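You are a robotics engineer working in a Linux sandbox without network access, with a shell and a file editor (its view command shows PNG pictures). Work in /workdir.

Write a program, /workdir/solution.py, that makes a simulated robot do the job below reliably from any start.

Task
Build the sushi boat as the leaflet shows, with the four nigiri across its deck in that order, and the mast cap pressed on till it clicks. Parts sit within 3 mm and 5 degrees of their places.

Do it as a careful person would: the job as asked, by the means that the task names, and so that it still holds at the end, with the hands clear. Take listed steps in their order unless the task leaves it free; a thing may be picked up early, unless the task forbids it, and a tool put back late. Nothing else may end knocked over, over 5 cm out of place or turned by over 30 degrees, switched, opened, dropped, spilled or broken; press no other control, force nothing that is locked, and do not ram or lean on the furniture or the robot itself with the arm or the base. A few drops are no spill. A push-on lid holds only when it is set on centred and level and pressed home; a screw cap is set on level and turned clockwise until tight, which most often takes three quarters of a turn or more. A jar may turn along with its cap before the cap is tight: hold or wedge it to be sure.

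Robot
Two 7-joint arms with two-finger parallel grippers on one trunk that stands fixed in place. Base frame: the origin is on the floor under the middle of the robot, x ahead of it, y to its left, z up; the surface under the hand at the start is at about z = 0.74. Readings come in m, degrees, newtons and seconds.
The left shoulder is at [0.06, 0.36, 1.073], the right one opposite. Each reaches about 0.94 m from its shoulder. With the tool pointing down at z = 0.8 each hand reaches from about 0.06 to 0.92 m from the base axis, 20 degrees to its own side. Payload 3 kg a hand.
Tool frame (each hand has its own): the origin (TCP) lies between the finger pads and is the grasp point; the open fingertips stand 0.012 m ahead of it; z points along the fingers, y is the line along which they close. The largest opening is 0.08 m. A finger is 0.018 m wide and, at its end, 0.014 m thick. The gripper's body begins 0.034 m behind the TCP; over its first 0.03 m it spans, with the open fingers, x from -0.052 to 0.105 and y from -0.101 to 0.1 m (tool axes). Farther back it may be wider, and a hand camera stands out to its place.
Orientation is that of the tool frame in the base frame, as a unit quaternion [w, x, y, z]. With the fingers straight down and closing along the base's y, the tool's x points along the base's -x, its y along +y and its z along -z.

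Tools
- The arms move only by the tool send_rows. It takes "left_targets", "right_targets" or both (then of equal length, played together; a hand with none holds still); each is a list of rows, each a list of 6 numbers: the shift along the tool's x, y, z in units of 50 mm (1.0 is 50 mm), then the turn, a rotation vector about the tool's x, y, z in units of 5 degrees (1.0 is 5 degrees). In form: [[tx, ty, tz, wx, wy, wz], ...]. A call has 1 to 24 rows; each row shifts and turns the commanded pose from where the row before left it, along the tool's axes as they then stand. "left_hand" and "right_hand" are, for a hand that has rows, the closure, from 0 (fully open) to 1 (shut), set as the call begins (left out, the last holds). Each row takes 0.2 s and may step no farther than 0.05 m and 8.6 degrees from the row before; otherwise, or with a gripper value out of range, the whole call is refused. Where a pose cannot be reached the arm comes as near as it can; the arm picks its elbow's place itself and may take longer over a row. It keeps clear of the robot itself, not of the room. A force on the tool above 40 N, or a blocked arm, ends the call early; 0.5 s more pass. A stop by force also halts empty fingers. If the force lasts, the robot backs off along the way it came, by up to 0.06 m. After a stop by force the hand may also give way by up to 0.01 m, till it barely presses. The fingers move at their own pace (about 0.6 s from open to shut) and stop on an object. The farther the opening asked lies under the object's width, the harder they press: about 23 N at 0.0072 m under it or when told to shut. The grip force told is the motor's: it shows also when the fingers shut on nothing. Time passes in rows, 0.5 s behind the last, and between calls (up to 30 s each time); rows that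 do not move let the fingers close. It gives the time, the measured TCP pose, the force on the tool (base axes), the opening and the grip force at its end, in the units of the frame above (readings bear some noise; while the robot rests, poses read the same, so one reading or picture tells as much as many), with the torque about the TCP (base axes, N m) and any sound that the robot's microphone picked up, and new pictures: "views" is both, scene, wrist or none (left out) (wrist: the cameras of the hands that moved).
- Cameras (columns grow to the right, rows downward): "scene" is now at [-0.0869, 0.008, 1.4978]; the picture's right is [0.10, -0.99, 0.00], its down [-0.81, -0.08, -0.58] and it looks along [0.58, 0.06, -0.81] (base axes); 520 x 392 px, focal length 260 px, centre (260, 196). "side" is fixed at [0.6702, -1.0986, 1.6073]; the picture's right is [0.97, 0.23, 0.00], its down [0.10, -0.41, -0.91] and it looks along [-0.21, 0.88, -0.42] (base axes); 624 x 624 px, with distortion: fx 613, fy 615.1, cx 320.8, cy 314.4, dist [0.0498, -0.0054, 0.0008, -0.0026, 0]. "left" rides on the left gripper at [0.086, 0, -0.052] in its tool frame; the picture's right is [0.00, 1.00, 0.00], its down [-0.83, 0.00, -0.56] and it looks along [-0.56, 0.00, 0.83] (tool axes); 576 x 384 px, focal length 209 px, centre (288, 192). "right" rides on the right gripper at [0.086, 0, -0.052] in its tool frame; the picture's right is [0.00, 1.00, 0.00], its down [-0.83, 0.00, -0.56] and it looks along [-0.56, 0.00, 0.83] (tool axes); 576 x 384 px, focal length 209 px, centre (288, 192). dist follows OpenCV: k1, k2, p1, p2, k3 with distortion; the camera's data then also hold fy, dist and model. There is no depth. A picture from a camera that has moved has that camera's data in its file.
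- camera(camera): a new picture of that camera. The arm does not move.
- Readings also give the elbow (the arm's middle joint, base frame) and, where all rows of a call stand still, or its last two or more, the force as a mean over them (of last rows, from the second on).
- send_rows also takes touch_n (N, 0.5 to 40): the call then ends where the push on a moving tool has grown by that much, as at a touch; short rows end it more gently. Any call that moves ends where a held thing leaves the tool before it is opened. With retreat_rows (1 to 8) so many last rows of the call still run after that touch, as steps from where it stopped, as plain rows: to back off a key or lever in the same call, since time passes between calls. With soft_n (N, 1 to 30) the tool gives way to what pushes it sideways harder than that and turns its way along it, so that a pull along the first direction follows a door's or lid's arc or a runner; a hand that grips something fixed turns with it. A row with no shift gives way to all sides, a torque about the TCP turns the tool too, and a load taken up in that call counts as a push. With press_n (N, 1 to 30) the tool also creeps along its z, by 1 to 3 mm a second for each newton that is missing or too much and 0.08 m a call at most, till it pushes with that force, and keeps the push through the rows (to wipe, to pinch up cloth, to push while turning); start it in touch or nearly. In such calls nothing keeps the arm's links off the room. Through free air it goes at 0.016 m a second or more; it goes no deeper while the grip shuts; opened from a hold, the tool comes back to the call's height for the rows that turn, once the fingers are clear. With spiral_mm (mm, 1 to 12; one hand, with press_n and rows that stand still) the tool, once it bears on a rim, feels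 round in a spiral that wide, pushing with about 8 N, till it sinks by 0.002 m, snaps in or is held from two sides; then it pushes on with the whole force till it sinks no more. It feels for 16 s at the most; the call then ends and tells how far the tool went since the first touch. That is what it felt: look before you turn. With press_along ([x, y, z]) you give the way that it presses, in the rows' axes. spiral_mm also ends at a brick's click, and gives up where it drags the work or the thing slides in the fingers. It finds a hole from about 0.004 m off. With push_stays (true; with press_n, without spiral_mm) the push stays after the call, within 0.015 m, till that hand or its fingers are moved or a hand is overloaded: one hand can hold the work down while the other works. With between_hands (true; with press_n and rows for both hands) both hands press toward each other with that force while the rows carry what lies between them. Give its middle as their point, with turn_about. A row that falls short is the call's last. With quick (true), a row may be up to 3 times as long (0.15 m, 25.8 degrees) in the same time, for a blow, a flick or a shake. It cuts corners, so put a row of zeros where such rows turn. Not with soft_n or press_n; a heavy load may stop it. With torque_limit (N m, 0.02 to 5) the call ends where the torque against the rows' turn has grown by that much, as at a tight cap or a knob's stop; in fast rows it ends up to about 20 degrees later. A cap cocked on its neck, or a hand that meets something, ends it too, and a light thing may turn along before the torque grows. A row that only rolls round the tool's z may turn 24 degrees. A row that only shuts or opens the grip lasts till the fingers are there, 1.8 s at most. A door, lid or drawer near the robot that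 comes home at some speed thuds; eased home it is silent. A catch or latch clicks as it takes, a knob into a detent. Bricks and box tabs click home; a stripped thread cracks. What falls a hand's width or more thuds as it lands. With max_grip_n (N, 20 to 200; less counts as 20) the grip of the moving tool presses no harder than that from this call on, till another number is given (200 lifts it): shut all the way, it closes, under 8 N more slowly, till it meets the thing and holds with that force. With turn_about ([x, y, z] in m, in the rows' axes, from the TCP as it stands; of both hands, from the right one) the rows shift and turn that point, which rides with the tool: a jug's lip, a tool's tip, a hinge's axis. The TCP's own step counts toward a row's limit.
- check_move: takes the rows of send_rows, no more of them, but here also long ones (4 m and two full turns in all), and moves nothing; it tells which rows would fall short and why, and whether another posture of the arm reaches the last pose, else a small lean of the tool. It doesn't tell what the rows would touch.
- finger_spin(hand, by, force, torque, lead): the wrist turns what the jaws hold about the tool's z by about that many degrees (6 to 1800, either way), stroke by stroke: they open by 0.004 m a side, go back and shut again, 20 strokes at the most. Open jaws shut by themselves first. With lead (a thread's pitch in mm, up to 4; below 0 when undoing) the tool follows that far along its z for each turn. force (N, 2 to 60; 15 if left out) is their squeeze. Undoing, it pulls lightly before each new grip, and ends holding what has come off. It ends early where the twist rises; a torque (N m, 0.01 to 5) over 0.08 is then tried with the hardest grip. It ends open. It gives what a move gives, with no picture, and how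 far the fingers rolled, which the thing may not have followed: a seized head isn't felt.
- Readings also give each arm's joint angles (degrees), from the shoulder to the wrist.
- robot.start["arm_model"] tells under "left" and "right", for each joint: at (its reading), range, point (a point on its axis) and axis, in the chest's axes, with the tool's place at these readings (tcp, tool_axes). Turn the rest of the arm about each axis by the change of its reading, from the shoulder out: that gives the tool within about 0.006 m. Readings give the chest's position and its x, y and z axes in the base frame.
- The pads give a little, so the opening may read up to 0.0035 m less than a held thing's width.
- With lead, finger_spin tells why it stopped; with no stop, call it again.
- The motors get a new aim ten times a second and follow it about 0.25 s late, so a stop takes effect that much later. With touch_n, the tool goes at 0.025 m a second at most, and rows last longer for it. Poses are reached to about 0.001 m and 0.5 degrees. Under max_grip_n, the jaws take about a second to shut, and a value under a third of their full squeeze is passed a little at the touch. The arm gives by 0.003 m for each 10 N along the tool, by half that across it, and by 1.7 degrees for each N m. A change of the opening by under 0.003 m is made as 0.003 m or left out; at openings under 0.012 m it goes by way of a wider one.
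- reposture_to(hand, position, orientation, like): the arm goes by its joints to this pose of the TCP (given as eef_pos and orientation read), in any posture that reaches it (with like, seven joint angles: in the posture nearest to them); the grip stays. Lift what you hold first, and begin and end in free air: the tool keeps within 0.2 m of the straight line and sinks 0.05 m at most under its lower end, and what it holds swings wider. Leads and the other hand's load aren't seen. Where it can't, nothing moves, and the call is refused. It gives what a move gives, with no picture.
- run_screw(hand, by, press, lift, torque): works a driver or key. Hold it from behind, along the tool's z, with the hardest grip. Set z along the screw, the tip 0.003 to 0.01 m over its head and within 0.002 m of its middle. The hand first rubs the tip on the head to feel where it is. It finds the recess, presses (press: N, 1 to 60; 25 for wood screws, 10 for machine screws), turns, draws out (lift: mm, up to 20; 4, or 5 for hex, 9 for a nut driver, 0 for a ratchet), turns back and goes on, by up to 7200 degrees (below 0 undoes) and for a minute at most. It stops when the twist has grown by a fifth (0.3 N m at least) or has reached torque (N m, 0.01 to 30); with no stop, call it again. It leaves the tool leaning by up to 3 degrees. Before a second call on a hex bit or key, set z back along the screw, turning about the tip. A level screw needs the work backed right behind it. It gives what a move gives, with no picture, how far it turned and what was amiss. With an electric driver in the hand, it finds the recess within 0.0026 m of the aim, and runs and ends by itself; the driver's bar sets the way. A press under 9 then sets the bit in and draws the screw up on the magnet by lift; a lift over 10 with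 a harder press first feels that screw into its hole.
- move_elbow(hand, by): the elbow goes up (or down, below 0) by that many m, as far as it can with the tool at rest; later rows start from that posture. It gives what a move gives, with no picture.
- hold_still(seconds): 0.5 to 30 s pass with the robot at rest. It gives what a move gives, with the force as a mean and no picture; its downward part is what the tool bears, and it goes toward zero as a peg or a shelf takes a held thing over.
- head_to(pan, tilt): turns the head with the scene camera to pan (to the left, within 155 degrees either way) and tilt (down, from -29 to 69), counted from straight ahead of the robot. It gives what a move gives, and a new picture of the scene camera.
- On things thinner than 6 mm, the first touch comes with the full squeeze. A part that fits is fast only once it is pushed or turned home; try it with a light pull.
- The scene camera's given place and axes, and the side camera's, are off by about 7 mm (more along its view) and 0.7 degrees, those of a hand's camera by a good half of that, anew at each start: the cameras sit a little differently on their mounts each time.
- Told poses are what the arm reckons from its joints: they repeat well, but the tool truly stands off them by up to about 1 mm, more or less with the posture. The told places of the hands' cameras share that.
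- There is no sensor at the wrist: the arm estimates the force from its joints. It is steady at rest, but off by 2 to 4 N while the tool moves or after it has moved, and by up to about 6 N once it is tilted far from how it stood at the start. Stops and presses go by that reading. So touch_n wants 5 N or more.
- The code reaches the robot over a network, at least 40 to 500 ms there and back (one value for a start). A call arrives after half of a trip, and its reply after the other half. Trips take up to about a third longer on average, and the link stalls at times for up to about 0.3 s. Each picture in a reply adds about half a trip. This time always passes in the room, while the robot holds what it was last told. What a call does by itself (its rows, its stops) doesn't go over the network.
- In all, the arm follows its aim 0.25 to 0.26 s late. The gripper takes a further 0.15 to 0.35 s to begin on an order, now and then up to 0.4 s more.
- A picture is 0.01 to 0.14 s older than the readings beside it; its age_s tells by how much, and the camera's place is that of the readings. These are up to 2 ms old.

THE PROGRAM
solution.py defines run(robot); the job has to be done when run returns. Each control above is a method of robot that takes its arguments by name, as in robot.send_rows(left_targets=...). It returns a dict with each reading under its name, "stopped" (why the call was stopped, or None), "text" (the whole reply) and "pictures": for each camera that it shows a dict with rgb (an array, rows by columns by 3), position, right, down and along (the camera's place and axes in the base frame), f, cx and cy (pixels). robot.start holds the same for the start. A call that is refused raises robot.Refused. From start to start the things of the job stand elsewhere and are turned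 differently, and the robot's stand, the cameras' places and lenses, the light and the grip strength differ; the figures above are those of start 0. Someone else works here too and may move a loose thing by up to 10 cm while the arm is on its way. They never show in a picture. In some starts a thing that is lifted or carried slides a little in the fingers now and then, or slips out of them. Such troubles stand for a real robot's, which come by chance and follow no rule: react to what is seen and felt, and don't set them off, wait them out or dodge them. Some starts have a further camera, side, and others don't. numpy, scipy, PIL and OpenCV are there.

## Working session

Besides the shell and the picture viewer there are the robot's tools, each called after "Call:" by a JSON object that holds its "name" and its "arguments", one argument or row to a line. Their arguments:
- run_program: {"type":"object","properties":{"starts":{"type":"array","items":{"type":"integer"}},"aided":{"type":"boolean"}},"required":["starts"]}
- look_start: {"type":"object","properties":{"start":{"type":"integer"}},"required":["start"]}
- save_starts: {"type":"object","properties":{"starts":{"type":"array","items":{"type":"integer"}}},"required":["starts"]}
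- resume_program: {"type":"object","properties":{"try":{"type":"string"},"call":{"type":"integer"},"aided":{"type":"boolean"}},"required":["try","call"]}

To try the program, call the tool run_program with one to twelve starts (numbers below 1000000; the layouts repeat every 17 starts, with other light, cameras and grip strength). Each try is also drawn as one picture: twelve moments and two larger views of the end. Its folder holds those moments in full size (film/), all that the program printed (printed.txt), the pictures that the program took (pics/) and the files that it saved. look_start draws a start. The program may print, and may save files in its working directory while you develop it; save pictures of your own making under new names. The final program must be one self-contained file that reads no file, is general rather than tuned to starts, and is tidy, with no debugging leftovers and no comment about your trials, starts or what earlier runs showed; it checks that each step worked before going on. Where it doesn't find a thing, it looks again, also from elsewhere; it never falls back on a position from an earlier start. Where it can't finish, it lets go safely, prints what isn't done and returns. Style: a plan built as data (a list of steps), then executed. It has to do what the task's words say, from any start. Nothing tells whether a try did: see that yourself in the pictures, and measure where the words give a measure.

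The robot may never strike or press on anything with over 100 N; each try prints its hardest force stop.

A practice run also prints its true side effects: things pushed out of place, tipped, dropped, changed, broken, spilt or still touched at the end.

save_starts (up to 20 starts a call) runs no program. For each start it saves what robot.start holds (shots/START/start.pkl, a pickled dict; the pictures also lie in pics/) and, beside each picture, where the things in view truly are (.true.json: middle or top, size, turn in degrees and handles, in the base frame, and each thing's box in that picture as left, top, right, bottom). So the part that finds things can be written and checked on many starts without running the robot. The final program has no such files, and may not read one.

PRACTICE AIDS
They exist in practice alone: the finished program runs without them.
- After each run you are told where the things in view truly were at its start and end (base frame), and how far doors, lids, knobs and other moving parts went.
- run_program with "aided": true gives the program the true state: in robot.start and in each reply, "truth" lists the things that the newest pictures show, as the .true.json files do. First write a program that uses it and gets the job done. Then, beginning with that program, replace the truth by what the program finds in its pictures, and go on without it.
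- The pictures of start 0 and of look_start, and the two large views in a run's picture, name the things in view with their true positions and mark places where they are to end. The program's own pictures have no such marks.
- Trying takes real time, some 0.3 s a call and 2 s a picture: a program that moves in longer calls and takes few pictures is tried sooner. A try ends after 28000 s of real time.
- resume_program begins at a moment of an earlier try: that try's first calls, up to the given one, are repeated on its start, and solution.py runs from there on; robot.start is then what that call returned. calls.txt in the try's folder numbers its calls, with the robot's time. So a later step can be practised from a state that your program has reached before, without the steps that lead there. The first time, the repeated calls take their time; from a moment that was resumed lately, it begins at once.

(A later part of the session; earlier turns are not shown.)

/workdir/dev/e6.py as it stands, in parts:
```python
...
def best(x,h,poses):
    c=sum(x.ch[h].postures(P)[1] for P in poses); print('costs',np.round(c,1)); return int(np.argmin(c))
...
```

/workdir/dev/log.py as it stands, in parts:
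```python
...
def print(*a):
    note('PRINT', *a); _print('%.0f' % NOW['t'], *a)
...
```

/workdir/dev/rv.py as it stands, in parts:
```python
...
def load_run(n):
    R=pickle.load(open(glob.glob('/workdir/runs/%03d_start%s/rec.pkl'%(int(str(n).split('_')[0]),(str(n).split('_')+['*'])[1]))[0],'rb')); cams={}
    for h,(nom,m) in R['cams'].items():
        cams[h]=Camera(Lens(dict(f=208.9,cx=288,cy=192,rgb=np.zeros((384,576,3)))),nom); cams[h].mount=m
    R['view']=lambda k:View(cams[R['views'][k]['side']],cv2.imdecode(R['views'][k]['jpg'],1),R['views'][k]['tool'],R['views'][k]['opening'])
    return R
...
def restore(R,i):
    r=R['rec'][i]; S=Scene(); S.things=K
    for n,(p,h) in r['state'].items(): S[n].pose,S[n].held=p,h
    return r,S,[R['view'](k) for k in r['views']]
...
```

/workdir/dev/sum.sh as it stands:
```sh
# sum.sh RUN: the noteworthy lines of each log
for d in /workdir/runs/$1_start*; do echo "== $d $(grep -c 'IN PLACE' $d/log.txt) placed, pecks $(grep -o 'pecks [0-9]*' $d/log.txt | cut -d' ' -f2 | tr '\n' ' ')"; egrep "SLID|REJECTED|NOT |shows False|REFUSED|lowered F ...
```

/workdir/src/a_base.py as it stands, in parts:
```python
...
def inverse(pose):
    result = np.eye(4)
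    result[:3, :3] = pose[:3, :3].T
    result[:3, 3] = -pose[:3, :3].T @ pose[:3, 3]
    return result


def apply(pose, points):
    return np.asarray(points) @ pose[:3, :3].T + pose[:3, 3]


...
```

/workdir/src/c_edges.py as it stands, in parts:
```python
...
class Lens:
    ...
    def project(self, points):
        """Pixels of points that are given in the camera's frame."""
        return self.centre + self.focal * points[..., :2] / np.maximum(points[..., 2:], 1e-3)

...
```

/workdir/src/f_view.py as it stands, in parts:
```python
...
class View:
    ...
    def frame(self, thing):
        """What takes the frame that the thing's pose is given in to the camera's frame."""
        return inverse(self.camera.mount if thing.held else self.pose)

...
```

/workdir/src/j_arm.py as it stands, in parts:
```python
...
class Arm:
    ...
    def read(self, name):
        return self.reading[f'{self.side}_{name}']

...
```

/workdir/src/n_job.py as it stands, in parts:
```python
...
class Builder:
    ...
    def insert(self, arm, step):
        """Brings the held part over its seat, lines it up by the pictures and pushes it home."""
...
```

```bash
cd /workdir && export OMP_NUM_THREADS=1 OPENBLAS_NUM_THREADS=1 && cat > dev/ms2.py <<'E'
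exec(open('/workdir/dev/rv.py').read().split("if __name__")[0])
R=load_run('28_9'); best=[]
for k,v in enumerate(R['views']):
    t=next((t for t in v['truth'] or [] if t['name']=='boat mast'),None)
    if t and t['tilt']>80:
        V=R['view'](k); c=apply(inverse(V.pose),t['centre']); best.append((np.linalg.norm(c),k,V.lens.project(c[None])[0],t))
best.sort(key=lambda x:x[0]); print(best[0][3],[(round(b[0],2),b[1]) for b in best[:8]])
ims=[]; seen=[]
for d,k,p,t in best:
    if any(np.linalg.norm(p-q)<5 for q in seen): continue
    seen.append(p); ims.append(cv2.resize(cv2.getRectSubPix(R['view'](k).rgb[...,::-1].copy(),(170,170),tuple(map(float,p))),None,fx=3,fy=3,interpolation=cv2.INTER_CUBIC))
r,S,V=restore(R,140)
for v in V[1:4]:
    p=v.lens.project(apply(v.frame(S['mast'])@S['mast'].pose,[[0,0,0.0]]))[0]
    ims.insert(0,cv2.resize(cv2.getRectSubPix(v.rgb[...,::-1].copy(),(51,51),tuple(map(float,p))),None,fx=10,fy=10,interpolation=cv2.INTER_CUBIC)[::-1,::-1])
cv2.imwrite('v/d.png',np.vstack([np.hstack(ims[:3]),np.hstack(ims[3:6])]))
E
python dev/ms2.py
```

```text
{'name': 'boat mast', 'centre': [0.605, -0.175, 0.75], 'size': [0.018, 0.018, 0.181], 'yaw': 128.0, 'tilt': 88, 'foot_top_z': [0.737, 0.762]} [(np.float64(0.28), 201), (np.float64(0.28), 306), (np.float64(0.29), 199), (np.float64(0.3), 288), (np.float64(0.3), 393), (np.float64(0.31), 200), (np.float64(0.31), 305), (np.float64(0.31), 198)]
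```

View /workdir/v/d.png

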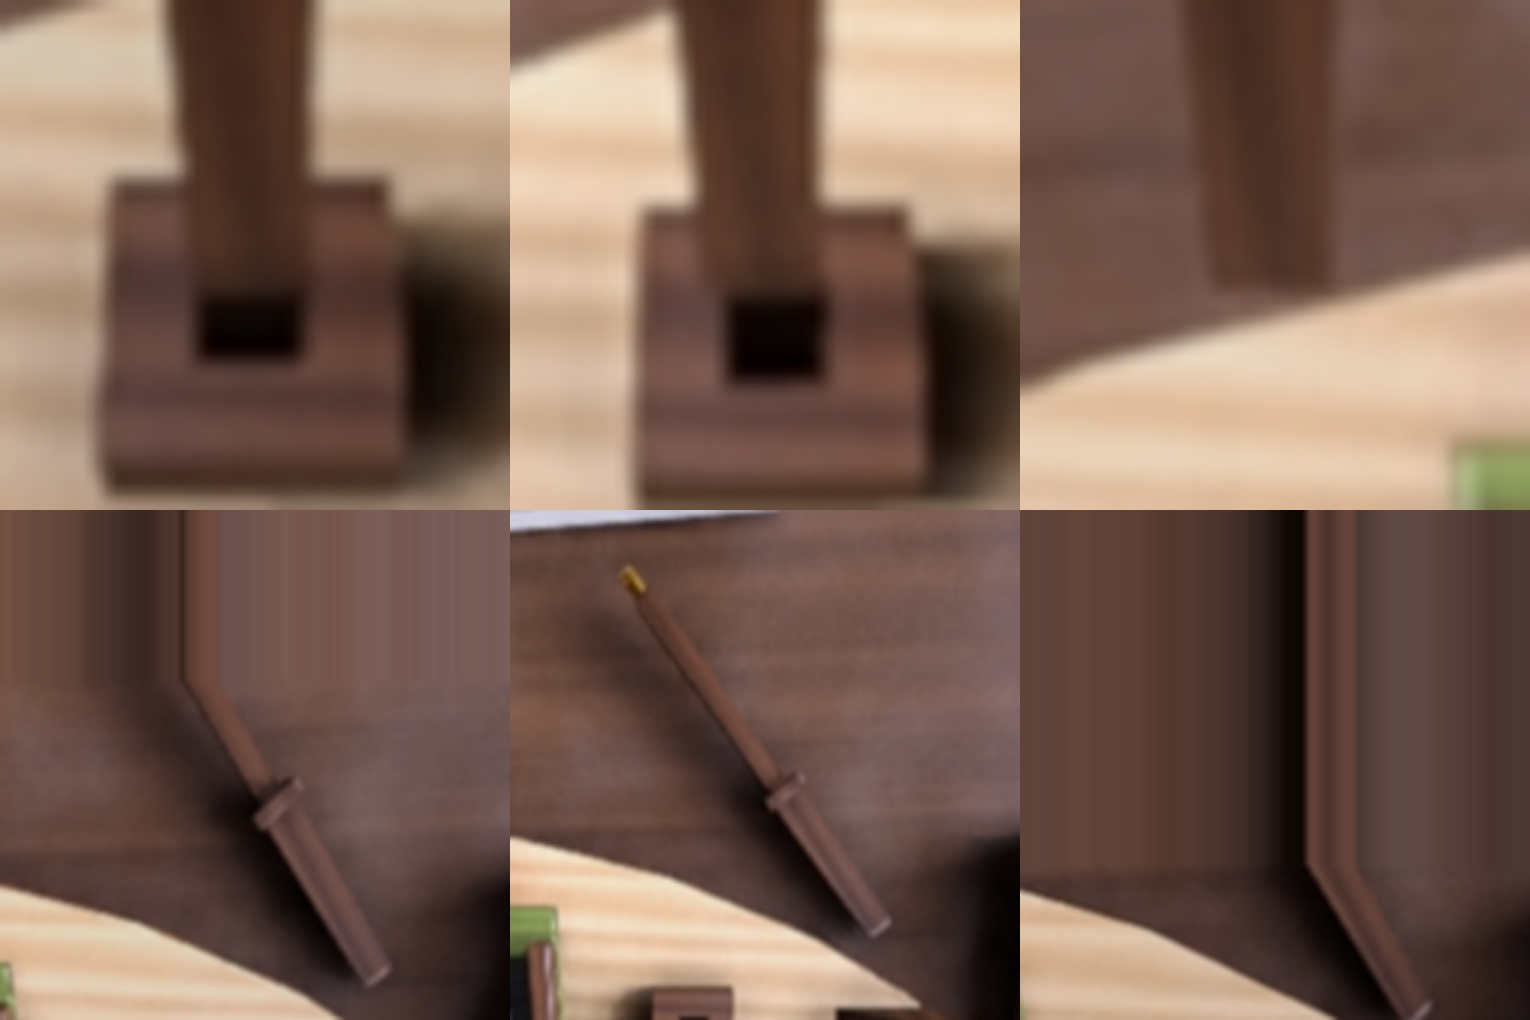

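```bash
cd /workdir && awk '/APPROACH omelette/{f=1} f' runs/028_start13/log.txt | egrep -v "shows True|squeezed" | sed -E 's/ yaw[^ ]*//g' | cut -c1-135 | head -90
```

```text
 711.8 APPROACH omelette right cost3.2 w60 open78 lean25 [7.3 0.0 19.7] call 377
 735.4  #88 spot omelette 2 views ratio0.84 sup0.84 moved1 err[-1.3 -0.8 0.1] tilt90/90
 735.4 GRASP omelette
 739.8 PRINT Setback: the arm fell short
 739.8 RECOVER
 743.3 APPROACH omelette right cost4.7 w60 open72 lean35 [6.6 0.0 20.9] call 389
 754.4 REFUSED reposture_to it found no way there; nothing moved
 755.5 REFUSED reposture_to it found no way there; nothing moved
 756.6 REFUSED reposture_to it found no way there; nothing moved
 757.7 PRINT Setback: found no free way
 757.7 RECOVER
 758.6 APPROACH omelette right cost5.2 w60 open72 lean45 [-5.7 0.0 22.0] call 399
 767.0 REFUSED reposture_to it found no way there; nothing moved
 768.3 REFUSED reposture_to it found no way there; nothing moved
 769.5 REFUSED reposture_to it found no way there; nothing moved
 770.6 PRINT Setback: found no free way
 770.6 RECOVER
 770.6 APPROACH omelette right cost2.8 w60 open78 lean15 [7.7 0.0 18.4] call 406
 785.3  #89 spot omelette 2 views ratio0.86 sup0.83 moved0 err[-1.1 -0.5 0.1] tilt90/90
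 785.3 GRASP omelette
 831.6  #90 omelette held 0.75 err[-0.3 0.5 -0.2] tilt90/90
 831.6   gap57.9 force2.6 in hand [-0.4 0.0 0.8 0.0 -0.0 -0.0]
 831.6 PARK omelette
 839.9  #91 omelette held 0.79 err[-0.5 0.6 0.1] tilt22/22
 846.5   stop: stopped in row 4 (right hand): the held thing left the tool; heard None F [1.5 -0.4 4.1]
 846.5 PRINT Setback: stopped in row 4 (right hand): the held thing left the tool; the commanded pose is now the measured one
 846.5 RECOVER
 851.5 INSERT omelette call 449
 851.5 PARK omelette
 862.4  #92 omelette held 0.42 err[-0.6 -0.7 -0.6] tilt90/88
 868.7   lowered True pecks 1 at [-0.3 -0.7 -0.4 0.1 0.0 -0.1]
 868.7 RELEASE omelette F [-0.6 -1.3 2.2]
 872.6 APPROACH omelette left cost0.5 w60 open78 lean25 [7.3 0.0 19.7] call 462
 892.1  #93 spot omelette 2 views NOT FOUND
 892.1 SEARCH omelette
 930.0  #94 spot omelette 4 views ratio0.71 sup0.71 moved1 err[0.3 0.2 0.5] tilt90/90
 930.0 APPROACH omelette left cost0.5 w60 open78 lean25 [7.3 0.0 19.7] call 484
 942.8  #95 spot omelette 2 views NOT FOUND
 942.8 SEARCH omelette
 980.3  #96 spot omelette 4 views ratio0.70 sup0.70 moved0 err[0.2 0.0 0.5] tilt90/90
 980.3 APPROACH omelette left cost0.5 w60 open78 lean25 [7.3 0.0 19.7] call 502
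 993.0  #97 spot omelette 2 views NOT FOUND
 993.0 SEARCH omelette
1030.9  #98 spot omelette 4 views ratio0.71 sup0.72 moved0 err[0.3 0.0 0.5] tilt90/90
1030.9 APPROACH omelette left cost0.5 w60 open78 lean25 [7.3 0.0 19.7] call 520
1043.9  #99 spot omelette 2 views NOT FOUND
1043.9 SEARCH omelette
1080.6  #100 spot omelette 4 views ratio0.71 sup0.69 moved0 err[0.2 0.3 0.7] tilt90/90
1080.6 APPROACH omelette left cost0.5 w60 open78 lean25 [7.3 0.0 19.7] call 538
1094.0  #101 spot omelette 2 views NOT FOUND
1094.0 SEARCH omelette
1132.0  #102 spot omelette 4 views ratio0.71 sup0.73 moved0 err[0.2 0.0 0.6] tilt90/90
1132.0 APPROACH omelette left cost0.5 w60 open78 lean25 [7.3 0.0 19.7] call 556
1144.7  #103 spot omelette 2 views NOT FOUND
1144.7 SEARCH omelette
1182.6  #104 spot omelette 4 views ratio0.70 sup0.70 moved0 err[0.3 0.1 0.5] tilt90/90
1182.6 APPROACH omelette left cost0.5 w60 open78 lean25 [7.3 0.0 19.7] call 574
1195.8  #105 spot omelette 2 views NOT FOUND
1195.8 SEARCH omelette
1234.9  #106 spot omelette 4 views ratio0.71 sup0.71 moved0 err[0.3 0.2 0.5] tilt90/90
1234.9 APPROACH omelette left cost0.5 w60 open78 lean25 [7.3 0.0 19.7] call 592
1249.1  #107 spot omelette 2 views NOT FOUND
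1249.1 SEARCH omelette
1289.1  #108 spot omelette 4 views ratio0.71 sup0.67 moved0 err[0.3 0.1 0.6] tilt90/90
1289.1 APPROACH omelette left cost0.5 w60 open78 lean25 [7.3 0.0 19.7] call 610
1302.1  #109 spot omelette 2 views NOT FOUND
1302.1 SEARCH omelette
1340.1  #110 spot omelette 4 views ratio0.72 sup0.71 moved0 err[0.2 0.2 0.6] tilt90/90
1340.1 PRINT Stopped: too many tries. Not done: build in omelette, build in prawn, build in mackerel, build in mast, build in sail, bui
```

```bash
cd /workdir && export OMP_NUM_THREADS=1 OPENBLAS_NUM_THREADS=1 && cat dev/q8.py && python dev/q8.py 28_13 93 | cut -c1-170 | head -30; sed -n '385,390p;440,449p' runs/028_start13/calls.txt | cut -c1-200
```

```text
"""replay a recorded spot: q8.py RUN_START rec"""
exec(open('/workdir/dev/rv.py').read().split("if __name__")[0])
src=open('/workdir/dev/log.py').read(); NOW={}; exec(src[src.index('def vec'):src.index('class Spy')])
R=load_run(sys.argv[1]); ims=[]
for a in sys.argv[2:]:
    r,S,V=restore(R,int(a)); t=S[r['name']]; NOW['truth']=R['views'][r['views'][-1]]['truth']; DBG.clear(); t0=time.time()
    near=t.middle if t.pose is not None else UP
    S.built=[x for x in S.known() if x.name not in('hull','slate','leaflet','stand') and not x.held and x.pose[2,3]>.775 and abs(apply(inverse(S['hull'].pose),x.middle)[1])<.07]; m,o=S.as_built(t); p=find(m,V,o,(0,12,52) if t.rests else [0],near,.14 if t.pose is not None else np.inf)
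    print(a,t.name,'NONE' if p is None else vs_truth(t,p),'%.0fs'%(time.time()-t0))
    for _,q,tot,most,sup in sorted(DBG,key=lambda d:-d[2]*d[4]**2)[:5]: print('   ',vs_truth(t,q),'%.2f/%.2f %.2f'%(tot,most,sup))
    if p is not None: t.pose=p
    ims+=[draw([v],[t] if t.pose is not None else [],None,1,1.35,S.known()) for v in V[-2:]]
cv2.imwrite('/workdir/v/d.png',np.vstack([np.hstack(ims[i:i+2]) for i in range(0,len(ims),2)]))
93 omelette NONE 13s
    err[103.8 -95.4 54.8] yaw74.5 tilt79/90 0.02/0.04 0.48
    err[-102.8 -46.1 34.3] yaw-28.3 tilt23/90 0.04/0.32 0.26
    err[-103.6 -52.2 34.0] yaw-44.5 tilt23/90 0.05/0.39 0.23
    err[106.1 -111.4 51.8] yaw-62.6 tilt90/90 0.01/0.04 0.53
    err[-83.7 -23.3 44.7] yaw-76.8 tilt21/90 0.02/0.31 0.29
385 734.5 s send_rows
386 735.4 s send_rows
387 738.3 s send_rows
388 739.8 s send_rows
389 743.3 s send_rows
390 751.0 s send_rows
440 847.4 s send_rows
441 848.3 s send_rows
442 849.2 s send_rows
443 851.5 s send_rows
444 853.1 s send_rows
445 857.4 s reposture_to
446 858.7 s send_rows
447 859.6 s send_rows
448 860.6 s send_rows
449 861.5 s send_rows
```

View /workdir/v/d.png

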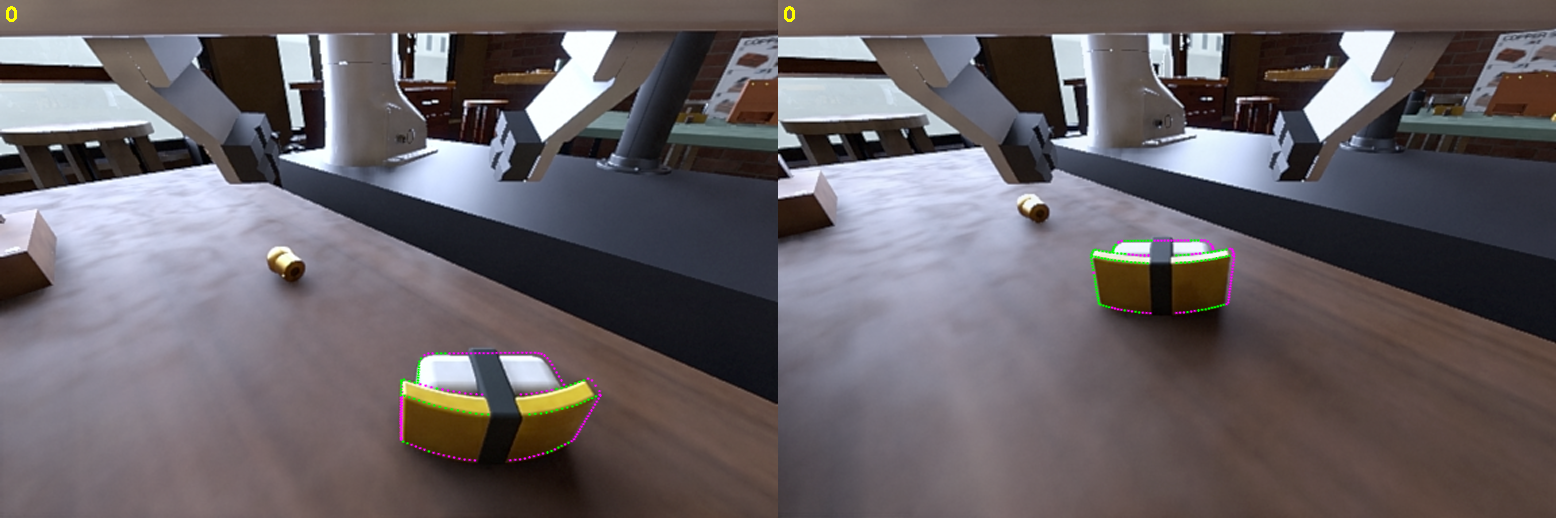

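```bash
cd /workdir && export OMP_NUM_THREADS=1 OPENBLAS_NUM_THREADS=1 && python dev/q8.py 28_0 25 37 | cut -c1-170 | head -30; awk '/#25 spot/{f=1} f' runs/028_start0/log.txt | sed -E 's/ yaw[^ ]*//g' | cut -c1-135 | head -34
```

```text
25 railing err[-5.0 10.0 -0.5] yaw-0.0 tilt0/0 4s
    err[-5.0 10.0 -0.5] yaw-0.0 tilt0/0 0.20/0.26 0.90
    err[-0.1 -0.4 -0.5] yaw-0.0 tilt0/0 0.16/0.25 0.92
    err[-12.6 26.5 -0.6] yaw-0.1 tilt0/0 0.16/0.22 0.88
    err[-30.3 64.5 -0.1] yaw-0.2 tilt0/0 0.14/0.16 0.85
    err[15.4 -33.4 -0.4] yaw0.0 tilt0/0 0.16/0.20 0.78
37 railing err[0.6 -4.5 -14.3] yaw0.2 tilt60/4 2s
    err[0.6 -4.5 -14.3] yaw0.2 tilt60/4 0.42/0.38 0.71
    err[1.5 -45.2 -11.2] yaw0.3 tilt60/4 0.33/0.31 0.67
    err[-0.4 -0.4 -5.8] yaw-0.2 tilt0/4 0.18/0.15 0.76
    err[-0.7 9.3 -17.6] yaw0.8 tilt0/4 0.21/0.17 0.60
    err[0.8 -49.3 -5.5] yaw0.4 tilt0/4 0.14/0.12 0.66
 207.2  #25 spot railing 2 views ratio0.77 sup0.90 moved12 err[-5.0 10.0 -0.5] tilt0/0
 207.2   shows True v28 0.92 col0.055
 207.2 GRASP railing
 218.0   shows True v29 0.82 col0.006
 227.6  #26 railing held 0.72 err[-4.2 10.7 -0.5] tilt0/0
 227.6   gap11.3 force23.3 in hand [0.1 -0.3 -0.3 -0.0 0.0 0.0]
 227.6 INSERT railing call 96
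 241.3  #27 railing held 0.79 err[-0.8 12.0 -0.8] tilt0/0
 241.3  #28 hull  0.93>0.94  [-0.2 0.8 0.1 0.1 0.0 0.1] err[-0.3 0.6 0.2] tilt0/0
 248.1  #29 railing held 0.76 err[-0.8 11.4 -0.7] tilt0/0
 248.1  #30 hull  0.94>0.94  [-0.0 0.0 0.2 0.0 0.1 -0.0] err[-0.3 0.6 0.2] tilt0/0
 254.9  #31 railing held 0.71 err[-0.3 11.7 -0.7] tilt0/0
 254.9  #32 hull  0.94>0.95  [0.0 -0.0 0.2 0.1 0.1 -0.0] err[-0.3 0.6 0.2] tilt0/0
 260.1   touch [0.4 0.3 15.0] F [0.4 0.9 -1.1] [0.6 0.6 -0.1]
 261.2  #33 railing held 0.48 err[-0.0 11.8 -1.6] tilt0/4
 264.1   touch [1.0 -0.3 21.2] F [0.4 0.5 -0.2] [0.6 0.7 1.8]
 265.2  #34 railing held 0.57 err[-0.3 12.4 -3.2] tilt0/4
 265.2   lowered True pecks 1 at [0.3 0.2 3.2 -0.3 0.1 0.1]
 265.2 RELEASE railing F [0.6 0.0 1.7]
 275.9  #35 hull  0.91>0.92  [0.1 -0.1 0.1 -0.0 0.0 -0.0] err[-0.2 0.5 0.1] tilt0/0
 275.9  #36 railing  0.51>0.76  [-0.9 -0.6 3.6 -2.6 3.0 -0.1] err[-1.3 12.1 -1.9] tilt4/4
 275.9   shows True v40 0.76 col0.065
 275.9 NOT IN PLACE railing
 275.9 APPROACH railing right cost0.0 w12 open30 lean4 [0.0 0.0 22.0] call 123
 296.3  #37 spot railing 2 views ratio1.09 sup0.71 moved21 err[0.6 -4.5 -14.3] tilt60/4
 296.3 PRINT moved: railing 21 at 296.3
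 296.3   shows True v42 0.76 col0.206
 296.3 PRINT Setback: found no way to grip the railing
 296.3 RECOVER
 301.1 PRINT Setback: found no way to grip the railing
 301.1 RECOVER
 303.9 PRINT Setback: found no way to grip the railing
 303.9 RECOVER
 306.8 PRINT Setback: found no way to grip the railing
```

View /workdir/v/d.png

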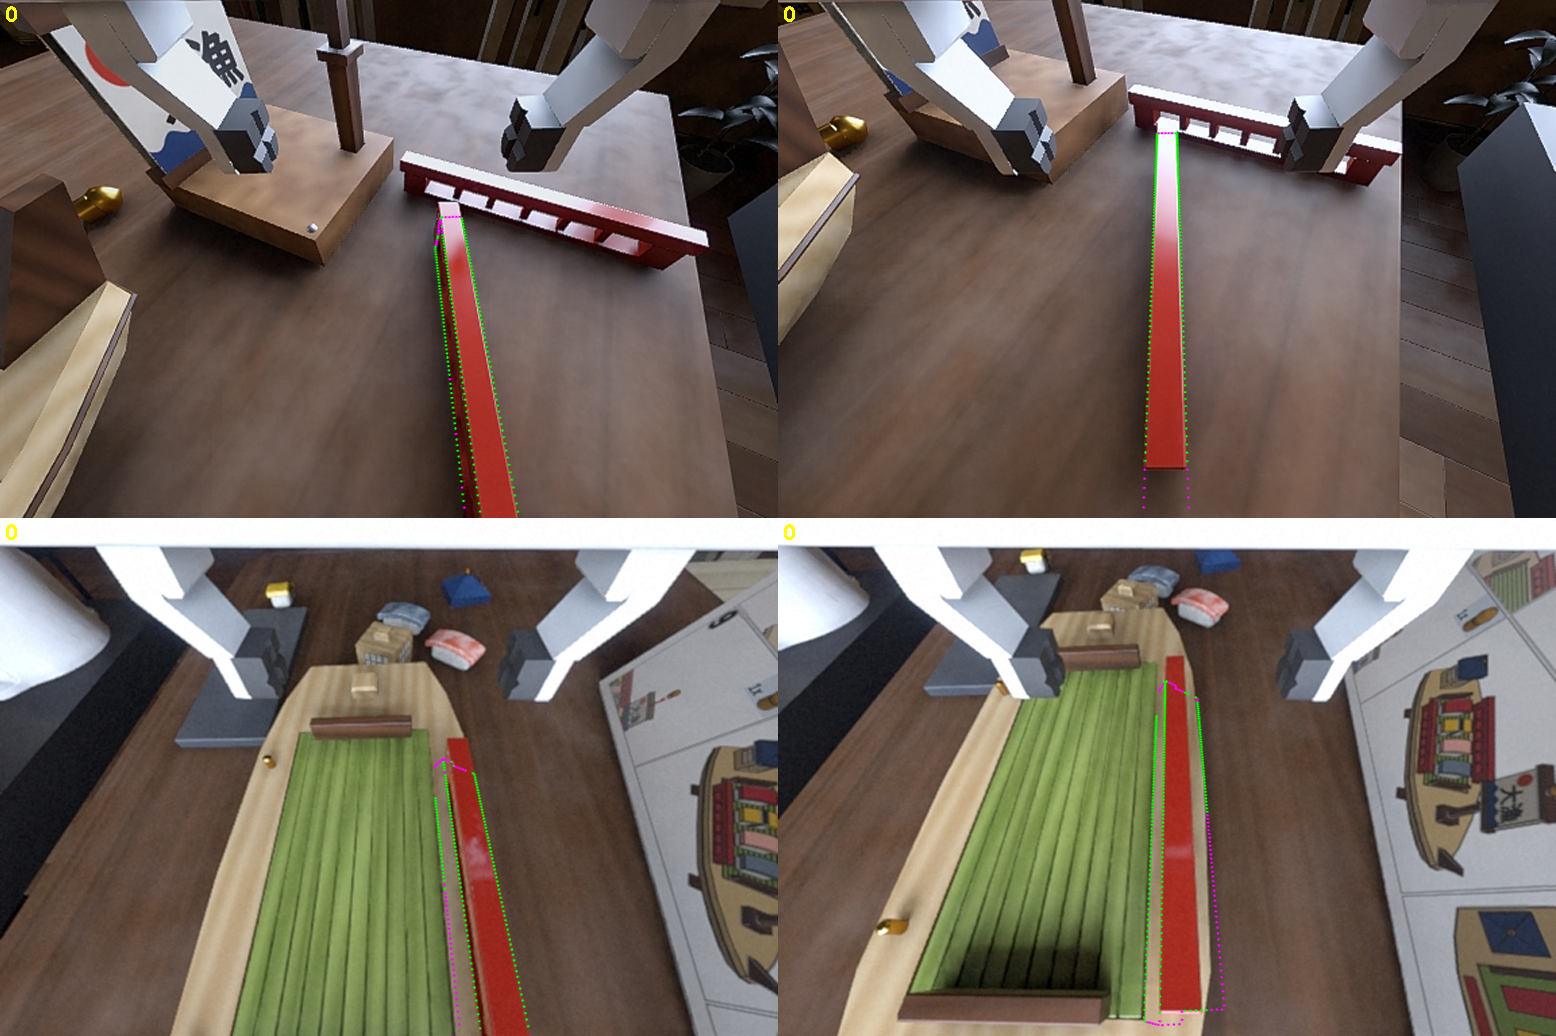

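```bash
cd /workdir && awk '/APPROACH roof/{f=1} /APPROACH tuna/{f=0} f' runs/028_start9/log.txt | egrep -v "shows True|squeezed" | cut -c1-135 | awk 'NR<20 || !/touch|held/' | head -50; echo; awk '/APPROACH cap/{f=1} f' runs/028_start7/log.txt | egrep -v "RECOVER|PRINT|GRASP" | cut -c1-125 | head -30
```

```text
 436.3 APPROACH roof left cost4.4 w54 open60 lean0 [0.0 0.0 13.3] call 207
 460.8  #58 spot roof 2 views ratio0.89 sup0.63 moved0 err[0.2 -0.1 0.5] yaw0.0 tilt0/0
 460.8 GRASP roof
 477.0  #59 roof held 0.71 err[0.3 0.3 -0.5] yaw0.1 tilt0/0
 477.0   gap53.1 force45.9 in hand [-0.3 0.0 1.0 0.0 -0.0 0.0]
 477.0 INSERT roof call 222
 494.1  #60 roof held 0.24 err[-6.4 0.3 2.4] yaw0.5 tilt0/0
 494.1  #61 hull  0.68>0.67  [-0.1 -0.0 0.3 -0.0 -0.1 -0.0] err[0.1 0.0 0.3] yaw-0.6 tilt0/0
 497.3  #62 roof held 0.30 err[-6.1 0.4 2.5] yaw0.5 tilt0/0
 497.3  #63 hull  0.71>0.72  [0.1 0.1 0.3 -0.0 -0.0 -0.0] err[0.2 0.1 0.3] yaw-0.6 tilt0/0
 503.8  #64 roof held 0.26 err[-6.3 0.6 2.1] yaw0.3 tilt0/0
 503.8  #65 hull  0.74>0.74  [-0.0 0.0 0.3 -0.1 -0.1 0.0] err[0.2 0.1 0.3] yaw-0.6 tilt0/0
 511.1   touch [-0.2 0.6 18.8] F [0.7 0.8 3.1] [0.9 1.8 1.5]
 512.2  #66 roof held 0.29 err[-6.4 0.6 1.7] yaw0.3 tilt0/0
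 520.0   touch [-0.5 -0.5 19.1] F [-0.4 1.2 1.0] [1.3 0.7 1.1]
 521.0  #67 roof held 0.30 err[-6.5 0.5 2.0] yaw0.5 tilt0/0
 529.0   touch [0.3 0.0 19.0] F [0.4 1.8 1.3] [-0.4 2.5 2.2]
 530.0  #68 roof held 0.29 err[-5.9 -0.3 1.9] yaw-0.5 tilt0/0
 537.9   touch [-0.6 0.1 18.8] F [0.1 2.4 -0.9] [1.1 2.2 1.1]
 623.1   lowered False pecks 14 at [1.4 1.3 11.9 0.2 -0.2 0.0]
 625.1 PARK roof
 641.0   lowered True pecks 1 at [0.5 0.1 2.2 -0.1 0.2 0.1]
 641.0 RELEASE roof F [-0.8 -0.3 1.7]
 645.2 PRINT Setback: the roof did not go home
 645.2 RECOVER
 647.6 APPROACH roof left cost3.0 w54 open60 lean0 [0.0 0.0 13.3] call 327
 656.4  #81 spot roof 2 views ratio0.81 sup0.69 moved6 err[0.2 0.5 1.1] yaw0.1 tilt0/0
 656.4 GRASP roof
 676.4   gap53.1 force44.6 in hand [-0.1 0.0 0.5 -0.0 -0.0 0.0]
 676.4 INSERT roof call 342
 693.7  #84 hull  0.66>0.67  [0.1 0.1 0.3 0.0 0.0 0.0] err[0.3 0.2 0.3] yaw-0.6 tilt0/0
 700.1  #86 hull  0.71>0.72  [-0.0 0.0 0.5 -0.0 0.0 0.0] err[0.3 0.2 0.5] yaw-0.6 tilt0/0
 706.7  #88 hull  0.74>0.75  [0.0 -0.0 0.4 -0.0 -0.0 -0.0] err[0.3 0.2 0.4] yaw-0.6 tilt0/0
 715.9   lowered True pecks 1 at [-0.6 -0.1 0.0 0.1 -0.1 -0.1]
 715.9 RELEASE roof F [-0.1 4.7 1.2]
 726.3  #90 hull  0.68>0.79  [0.5 -0.4 0.6 -0.0 0.1 0.1] err[0.7 -0.2 0.6] yaw-0.5 tilt0/0
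 726.3  #91 roof  0.69>0.65  [0.3 0.4 0.2 -0.2 -0.5 -0.6] err[0.5 -0.0 1.2] yaw-0.0 tilt0/0
 726.3 IN PLACE roof

1090.9 APPROACH cap right cost2.1 w18 open30 lean10 [-6.3 0.0 15.7] call 557
1112.5  #138 spot cap 2 views ratio0.99 sup0.38 moved1 err[0.9 0.7 0.0] yaw-43.3 tilt85/85
1112.5   shows True v159 0.35 col0.094
1122.4   shows False v160 0.15 col-0.038
1125.2 APPROACH cap right cost2.1 w18 open30 lean10 [-6.8 0.0 15.8] call 569
1140.1  #139 spot cap 2 views ratio1.13 sup0.40 moved20 err[-3.2 -3.1 -19.4] yaw25.8 tilt65/85
1140.1   shows False v162 0.44 col-0.000
1140.1 SEARCH cap
1172.9  #140 spot cap 4 views ratio1.05 sup0.39 moved20 err[1.1 1.3 0.1] yaw-22.9 tilt85/85
1172.9 APPROACH cap right cost2.1 w18 open30 lean10 [-6.8 0.0 15.8] call 587
1196.0  #141 spot cap 2 views ratio0.91 sup0.36 moved1 err[0.4 0.7 -0.4] yaw-9.7 tilt85/85
1196.0   shows True v168 0.39 col0.136
1206.2   shows False v169 0.26 col-0.017
1208.9 APPROACH cap right cost3.1 w18 open30 lean10 [-6.8 0.0 20.8] call 599
1225.3  #142 spot cap 2 views ratio1.00 sup0.45 moved6 err[-0.6 0.4 -6.2] yaw-12.2 tilt84/85
1225.3   shows False v171 0.19 col-0.000
1225.3 SEARCH cap
1258.2  #143 spot cap 4 views ratio1.10 sup0.44 moved6 err[0.9 0.9 0.1] yaw-5.6 tilt85/85
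1258.2 APPROACH cap right cost3.1 w18 open30 lean10 [-6.8 0.0 20.8] call 617
1282.2  #144 spot cap 2 views ratio0.93 sup0.43 moved1 err[0.4 1.0 0.4] yaw-9.2 tilt85/85
1282.2   shows True v177 0.46 col0.123
1289.0   shows False v178 0.35 col-0.009
1291.7 APPROACH cap right cost3.1 w18 open30 lean10 [-6.8 0.0 10.8] call 627
1306.1  #145 spot cap 2 views ratio1.02 sup0.55 moved9 err[-1.4 -0.7 -8.5] yaw-24.8 tilt80/85
1306.1   shows False v180 0.23 col-0.004
1306.1 SEARCH cap
1339.3  #146 spot cap 4 views ratio1.10 sup0.44 moved9 err[0.8 0.9 0.0] yaw-13.8 tilt85/85
1339.3 APPROACH cap right cost3.1 w18 open30 lean10 [-6.8 0.0 10.8] call 645
1362.5  #147 spot cap 2 views ratio0.94 sup0.45 moved2 err[0.3 0.1 -1.4] yaw-24.9 tilt81/85
1362.5   shows True v186 0.39 col0.107
```

```bash
cd /workdir && export OMP_NUM_THREADS=1 OPENBLAS_NUM_THREADS=1 && python dev/rv.py 28_9 59 60 && cp v/d.png v/d1.png && python dev/rv.py 28_7 138 v160 139+ && python -c "
import cv2,numpy as np
cv2.imwrite('v/d.png',np.vstack([cv2.imread('v/d1.png'),cv2.imread('v/d.png')]))"
```

```text
(no output)
```

View /workdir/v/d.png

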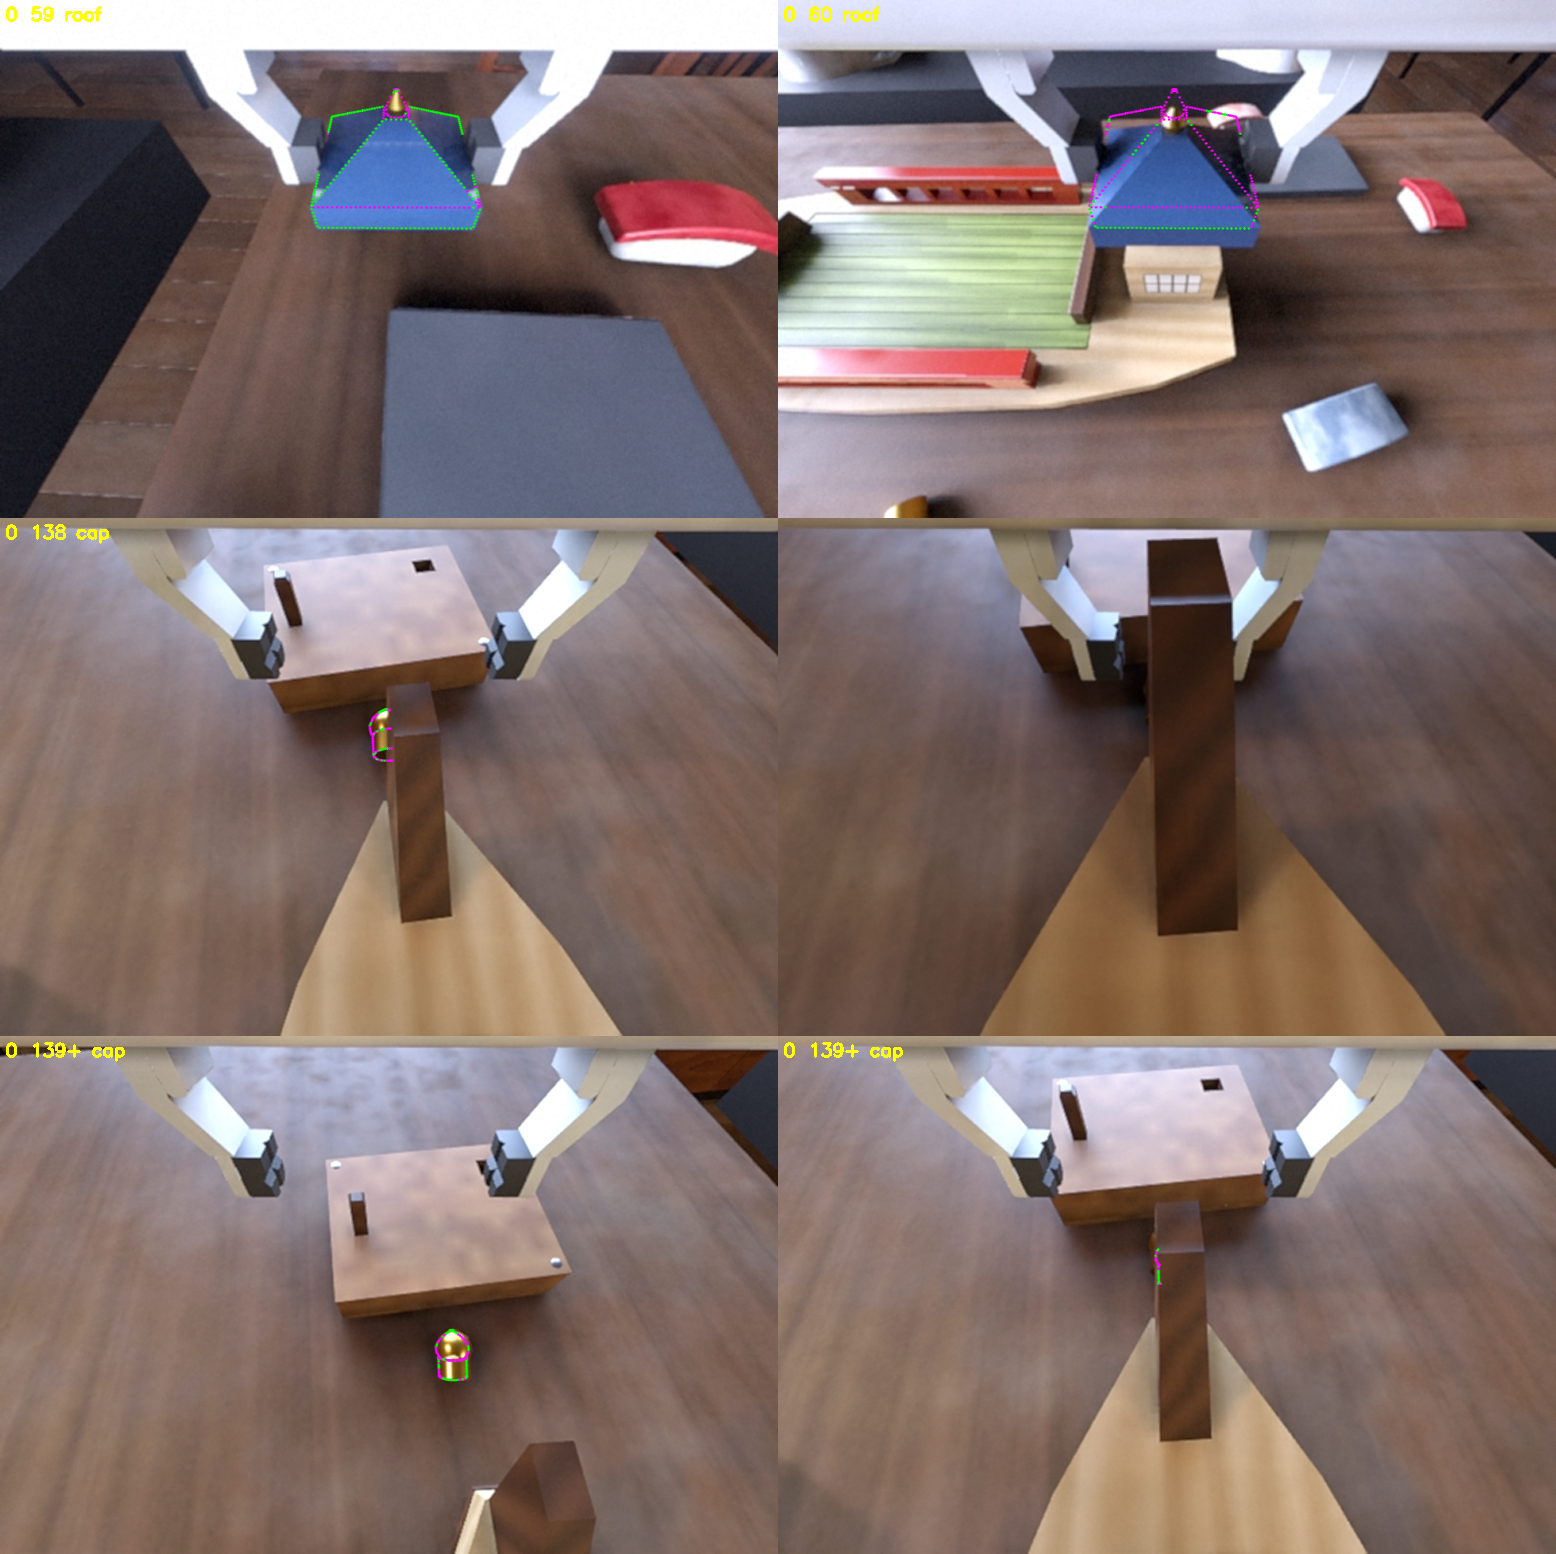

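```bash
cd /workdir && for d in runs/02[2-8]_*; do [ -f $d/log.txt ] || continue; echo "$d grasps $(grep -c '  gap' $d/log.txt) slid $(grep -c SLID $d/log.txt) $(egrep -B0 'slipped out|Setback: stopped.*left the tool' $d/log.txt | cut -c1-8 | tr '\n' ' ')"; done; for d in runs/02[2-8]_*; do [ -f $d/log.txt ] && awk -v d=$d '/  gap/{g=$1} /GRASP/{n=$3; g=$1" (not lifted yet)"} /slipped out|Setback: stopped.*left the tool/{print d, n, "lifted", g, "lost", $1; w=1} w&&/spot/{print "      ", $0; w=0}' $d/log.txt; done | cut -c1-130
```

```text
runs/022_start3 grasps 14 slid 0 
runs/025_start10 grasps 11 slid 5  834.5 P 
runs/025_start4 grasps 9 slid 4 
runs/025_start6 grasps 6 slid 0 
runs/025_start8 grasps 14 slid 9 
runs/026_start10 grasps 4 slid 0 
runs/026_start4 grasps 18 slid 4 1201.5 P -- 1707.6 P -- 1896.3 P -- 1906.4 P 
runs/026_start6 grasps 17 slid 3 
runs/027_start10 grasps 15 slid 0  134.7 P 
runs/027_start13 grasps 8 slid 2 
runs/027_start5 grasps 13 slid 4 
runs/027_start6 grasps 16 slid 3 1059.3 P 
runs/028_start0 grasps 2 slid 0 
runs/028_start13 grasps 10 slid 3  211.3 P --  846.5 P 
runs/028_start5 grasps 13 slid 0 
runs/028_start7 grasps 14 slid 1 
runs/028_start9 grasps 11 slid 1 
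runs/025_start10 mackerel lifted 831.6 lost 834.5
runs/026_start4 mackerel lifted 1186.5 lost 1201.5
       1230.6  #117 spot mackerel 4 views NOT FOUND
runs/026_start4 cap lifted 1703.2 lost 1707.6
       1735.9  #163 spot cap 4 views ratio0.62 sup0.48 moved0 err[-0.3 -0.4 0.6] yaw-3.6 tilt85/86
runs/026_start4 cap lifted 1797.1 lost 1896.3
runs/026_start4 cap lifted 1797.1 lost 1906.4
       1937.8  #172 spot cap 4 views ratio0.66 sup0.47 moved0 err[-0.4 -3.6 -0.2] yaw-37.1 tilt85/85
runs/027_start10 deck lifted 132.6 lost 134.7
        155.9  #16 spot deck 4 views ratio1.01 sup0.66 moved0 err[-0.1 -0.9 -0.3] yaw-0.4 tilt0/0
runs/027_start6 cap lifted 1053.6 lost 1059.3
       1084.5  #144 spot cap 4 views NOT FOUND
runs/028_start13 railing lifted 209.2 lost 211.3
        237.0  #27 spot railing 4 views ratio1.15 sup0.76 moved0 err[-0.7 0.1 0.9] yaw0.2 tilt0/0
runs/028_start13 omelette lifted 831.6 lost 846.5
        892.1  #93 spot omelette 2 views NOT FOUND
```

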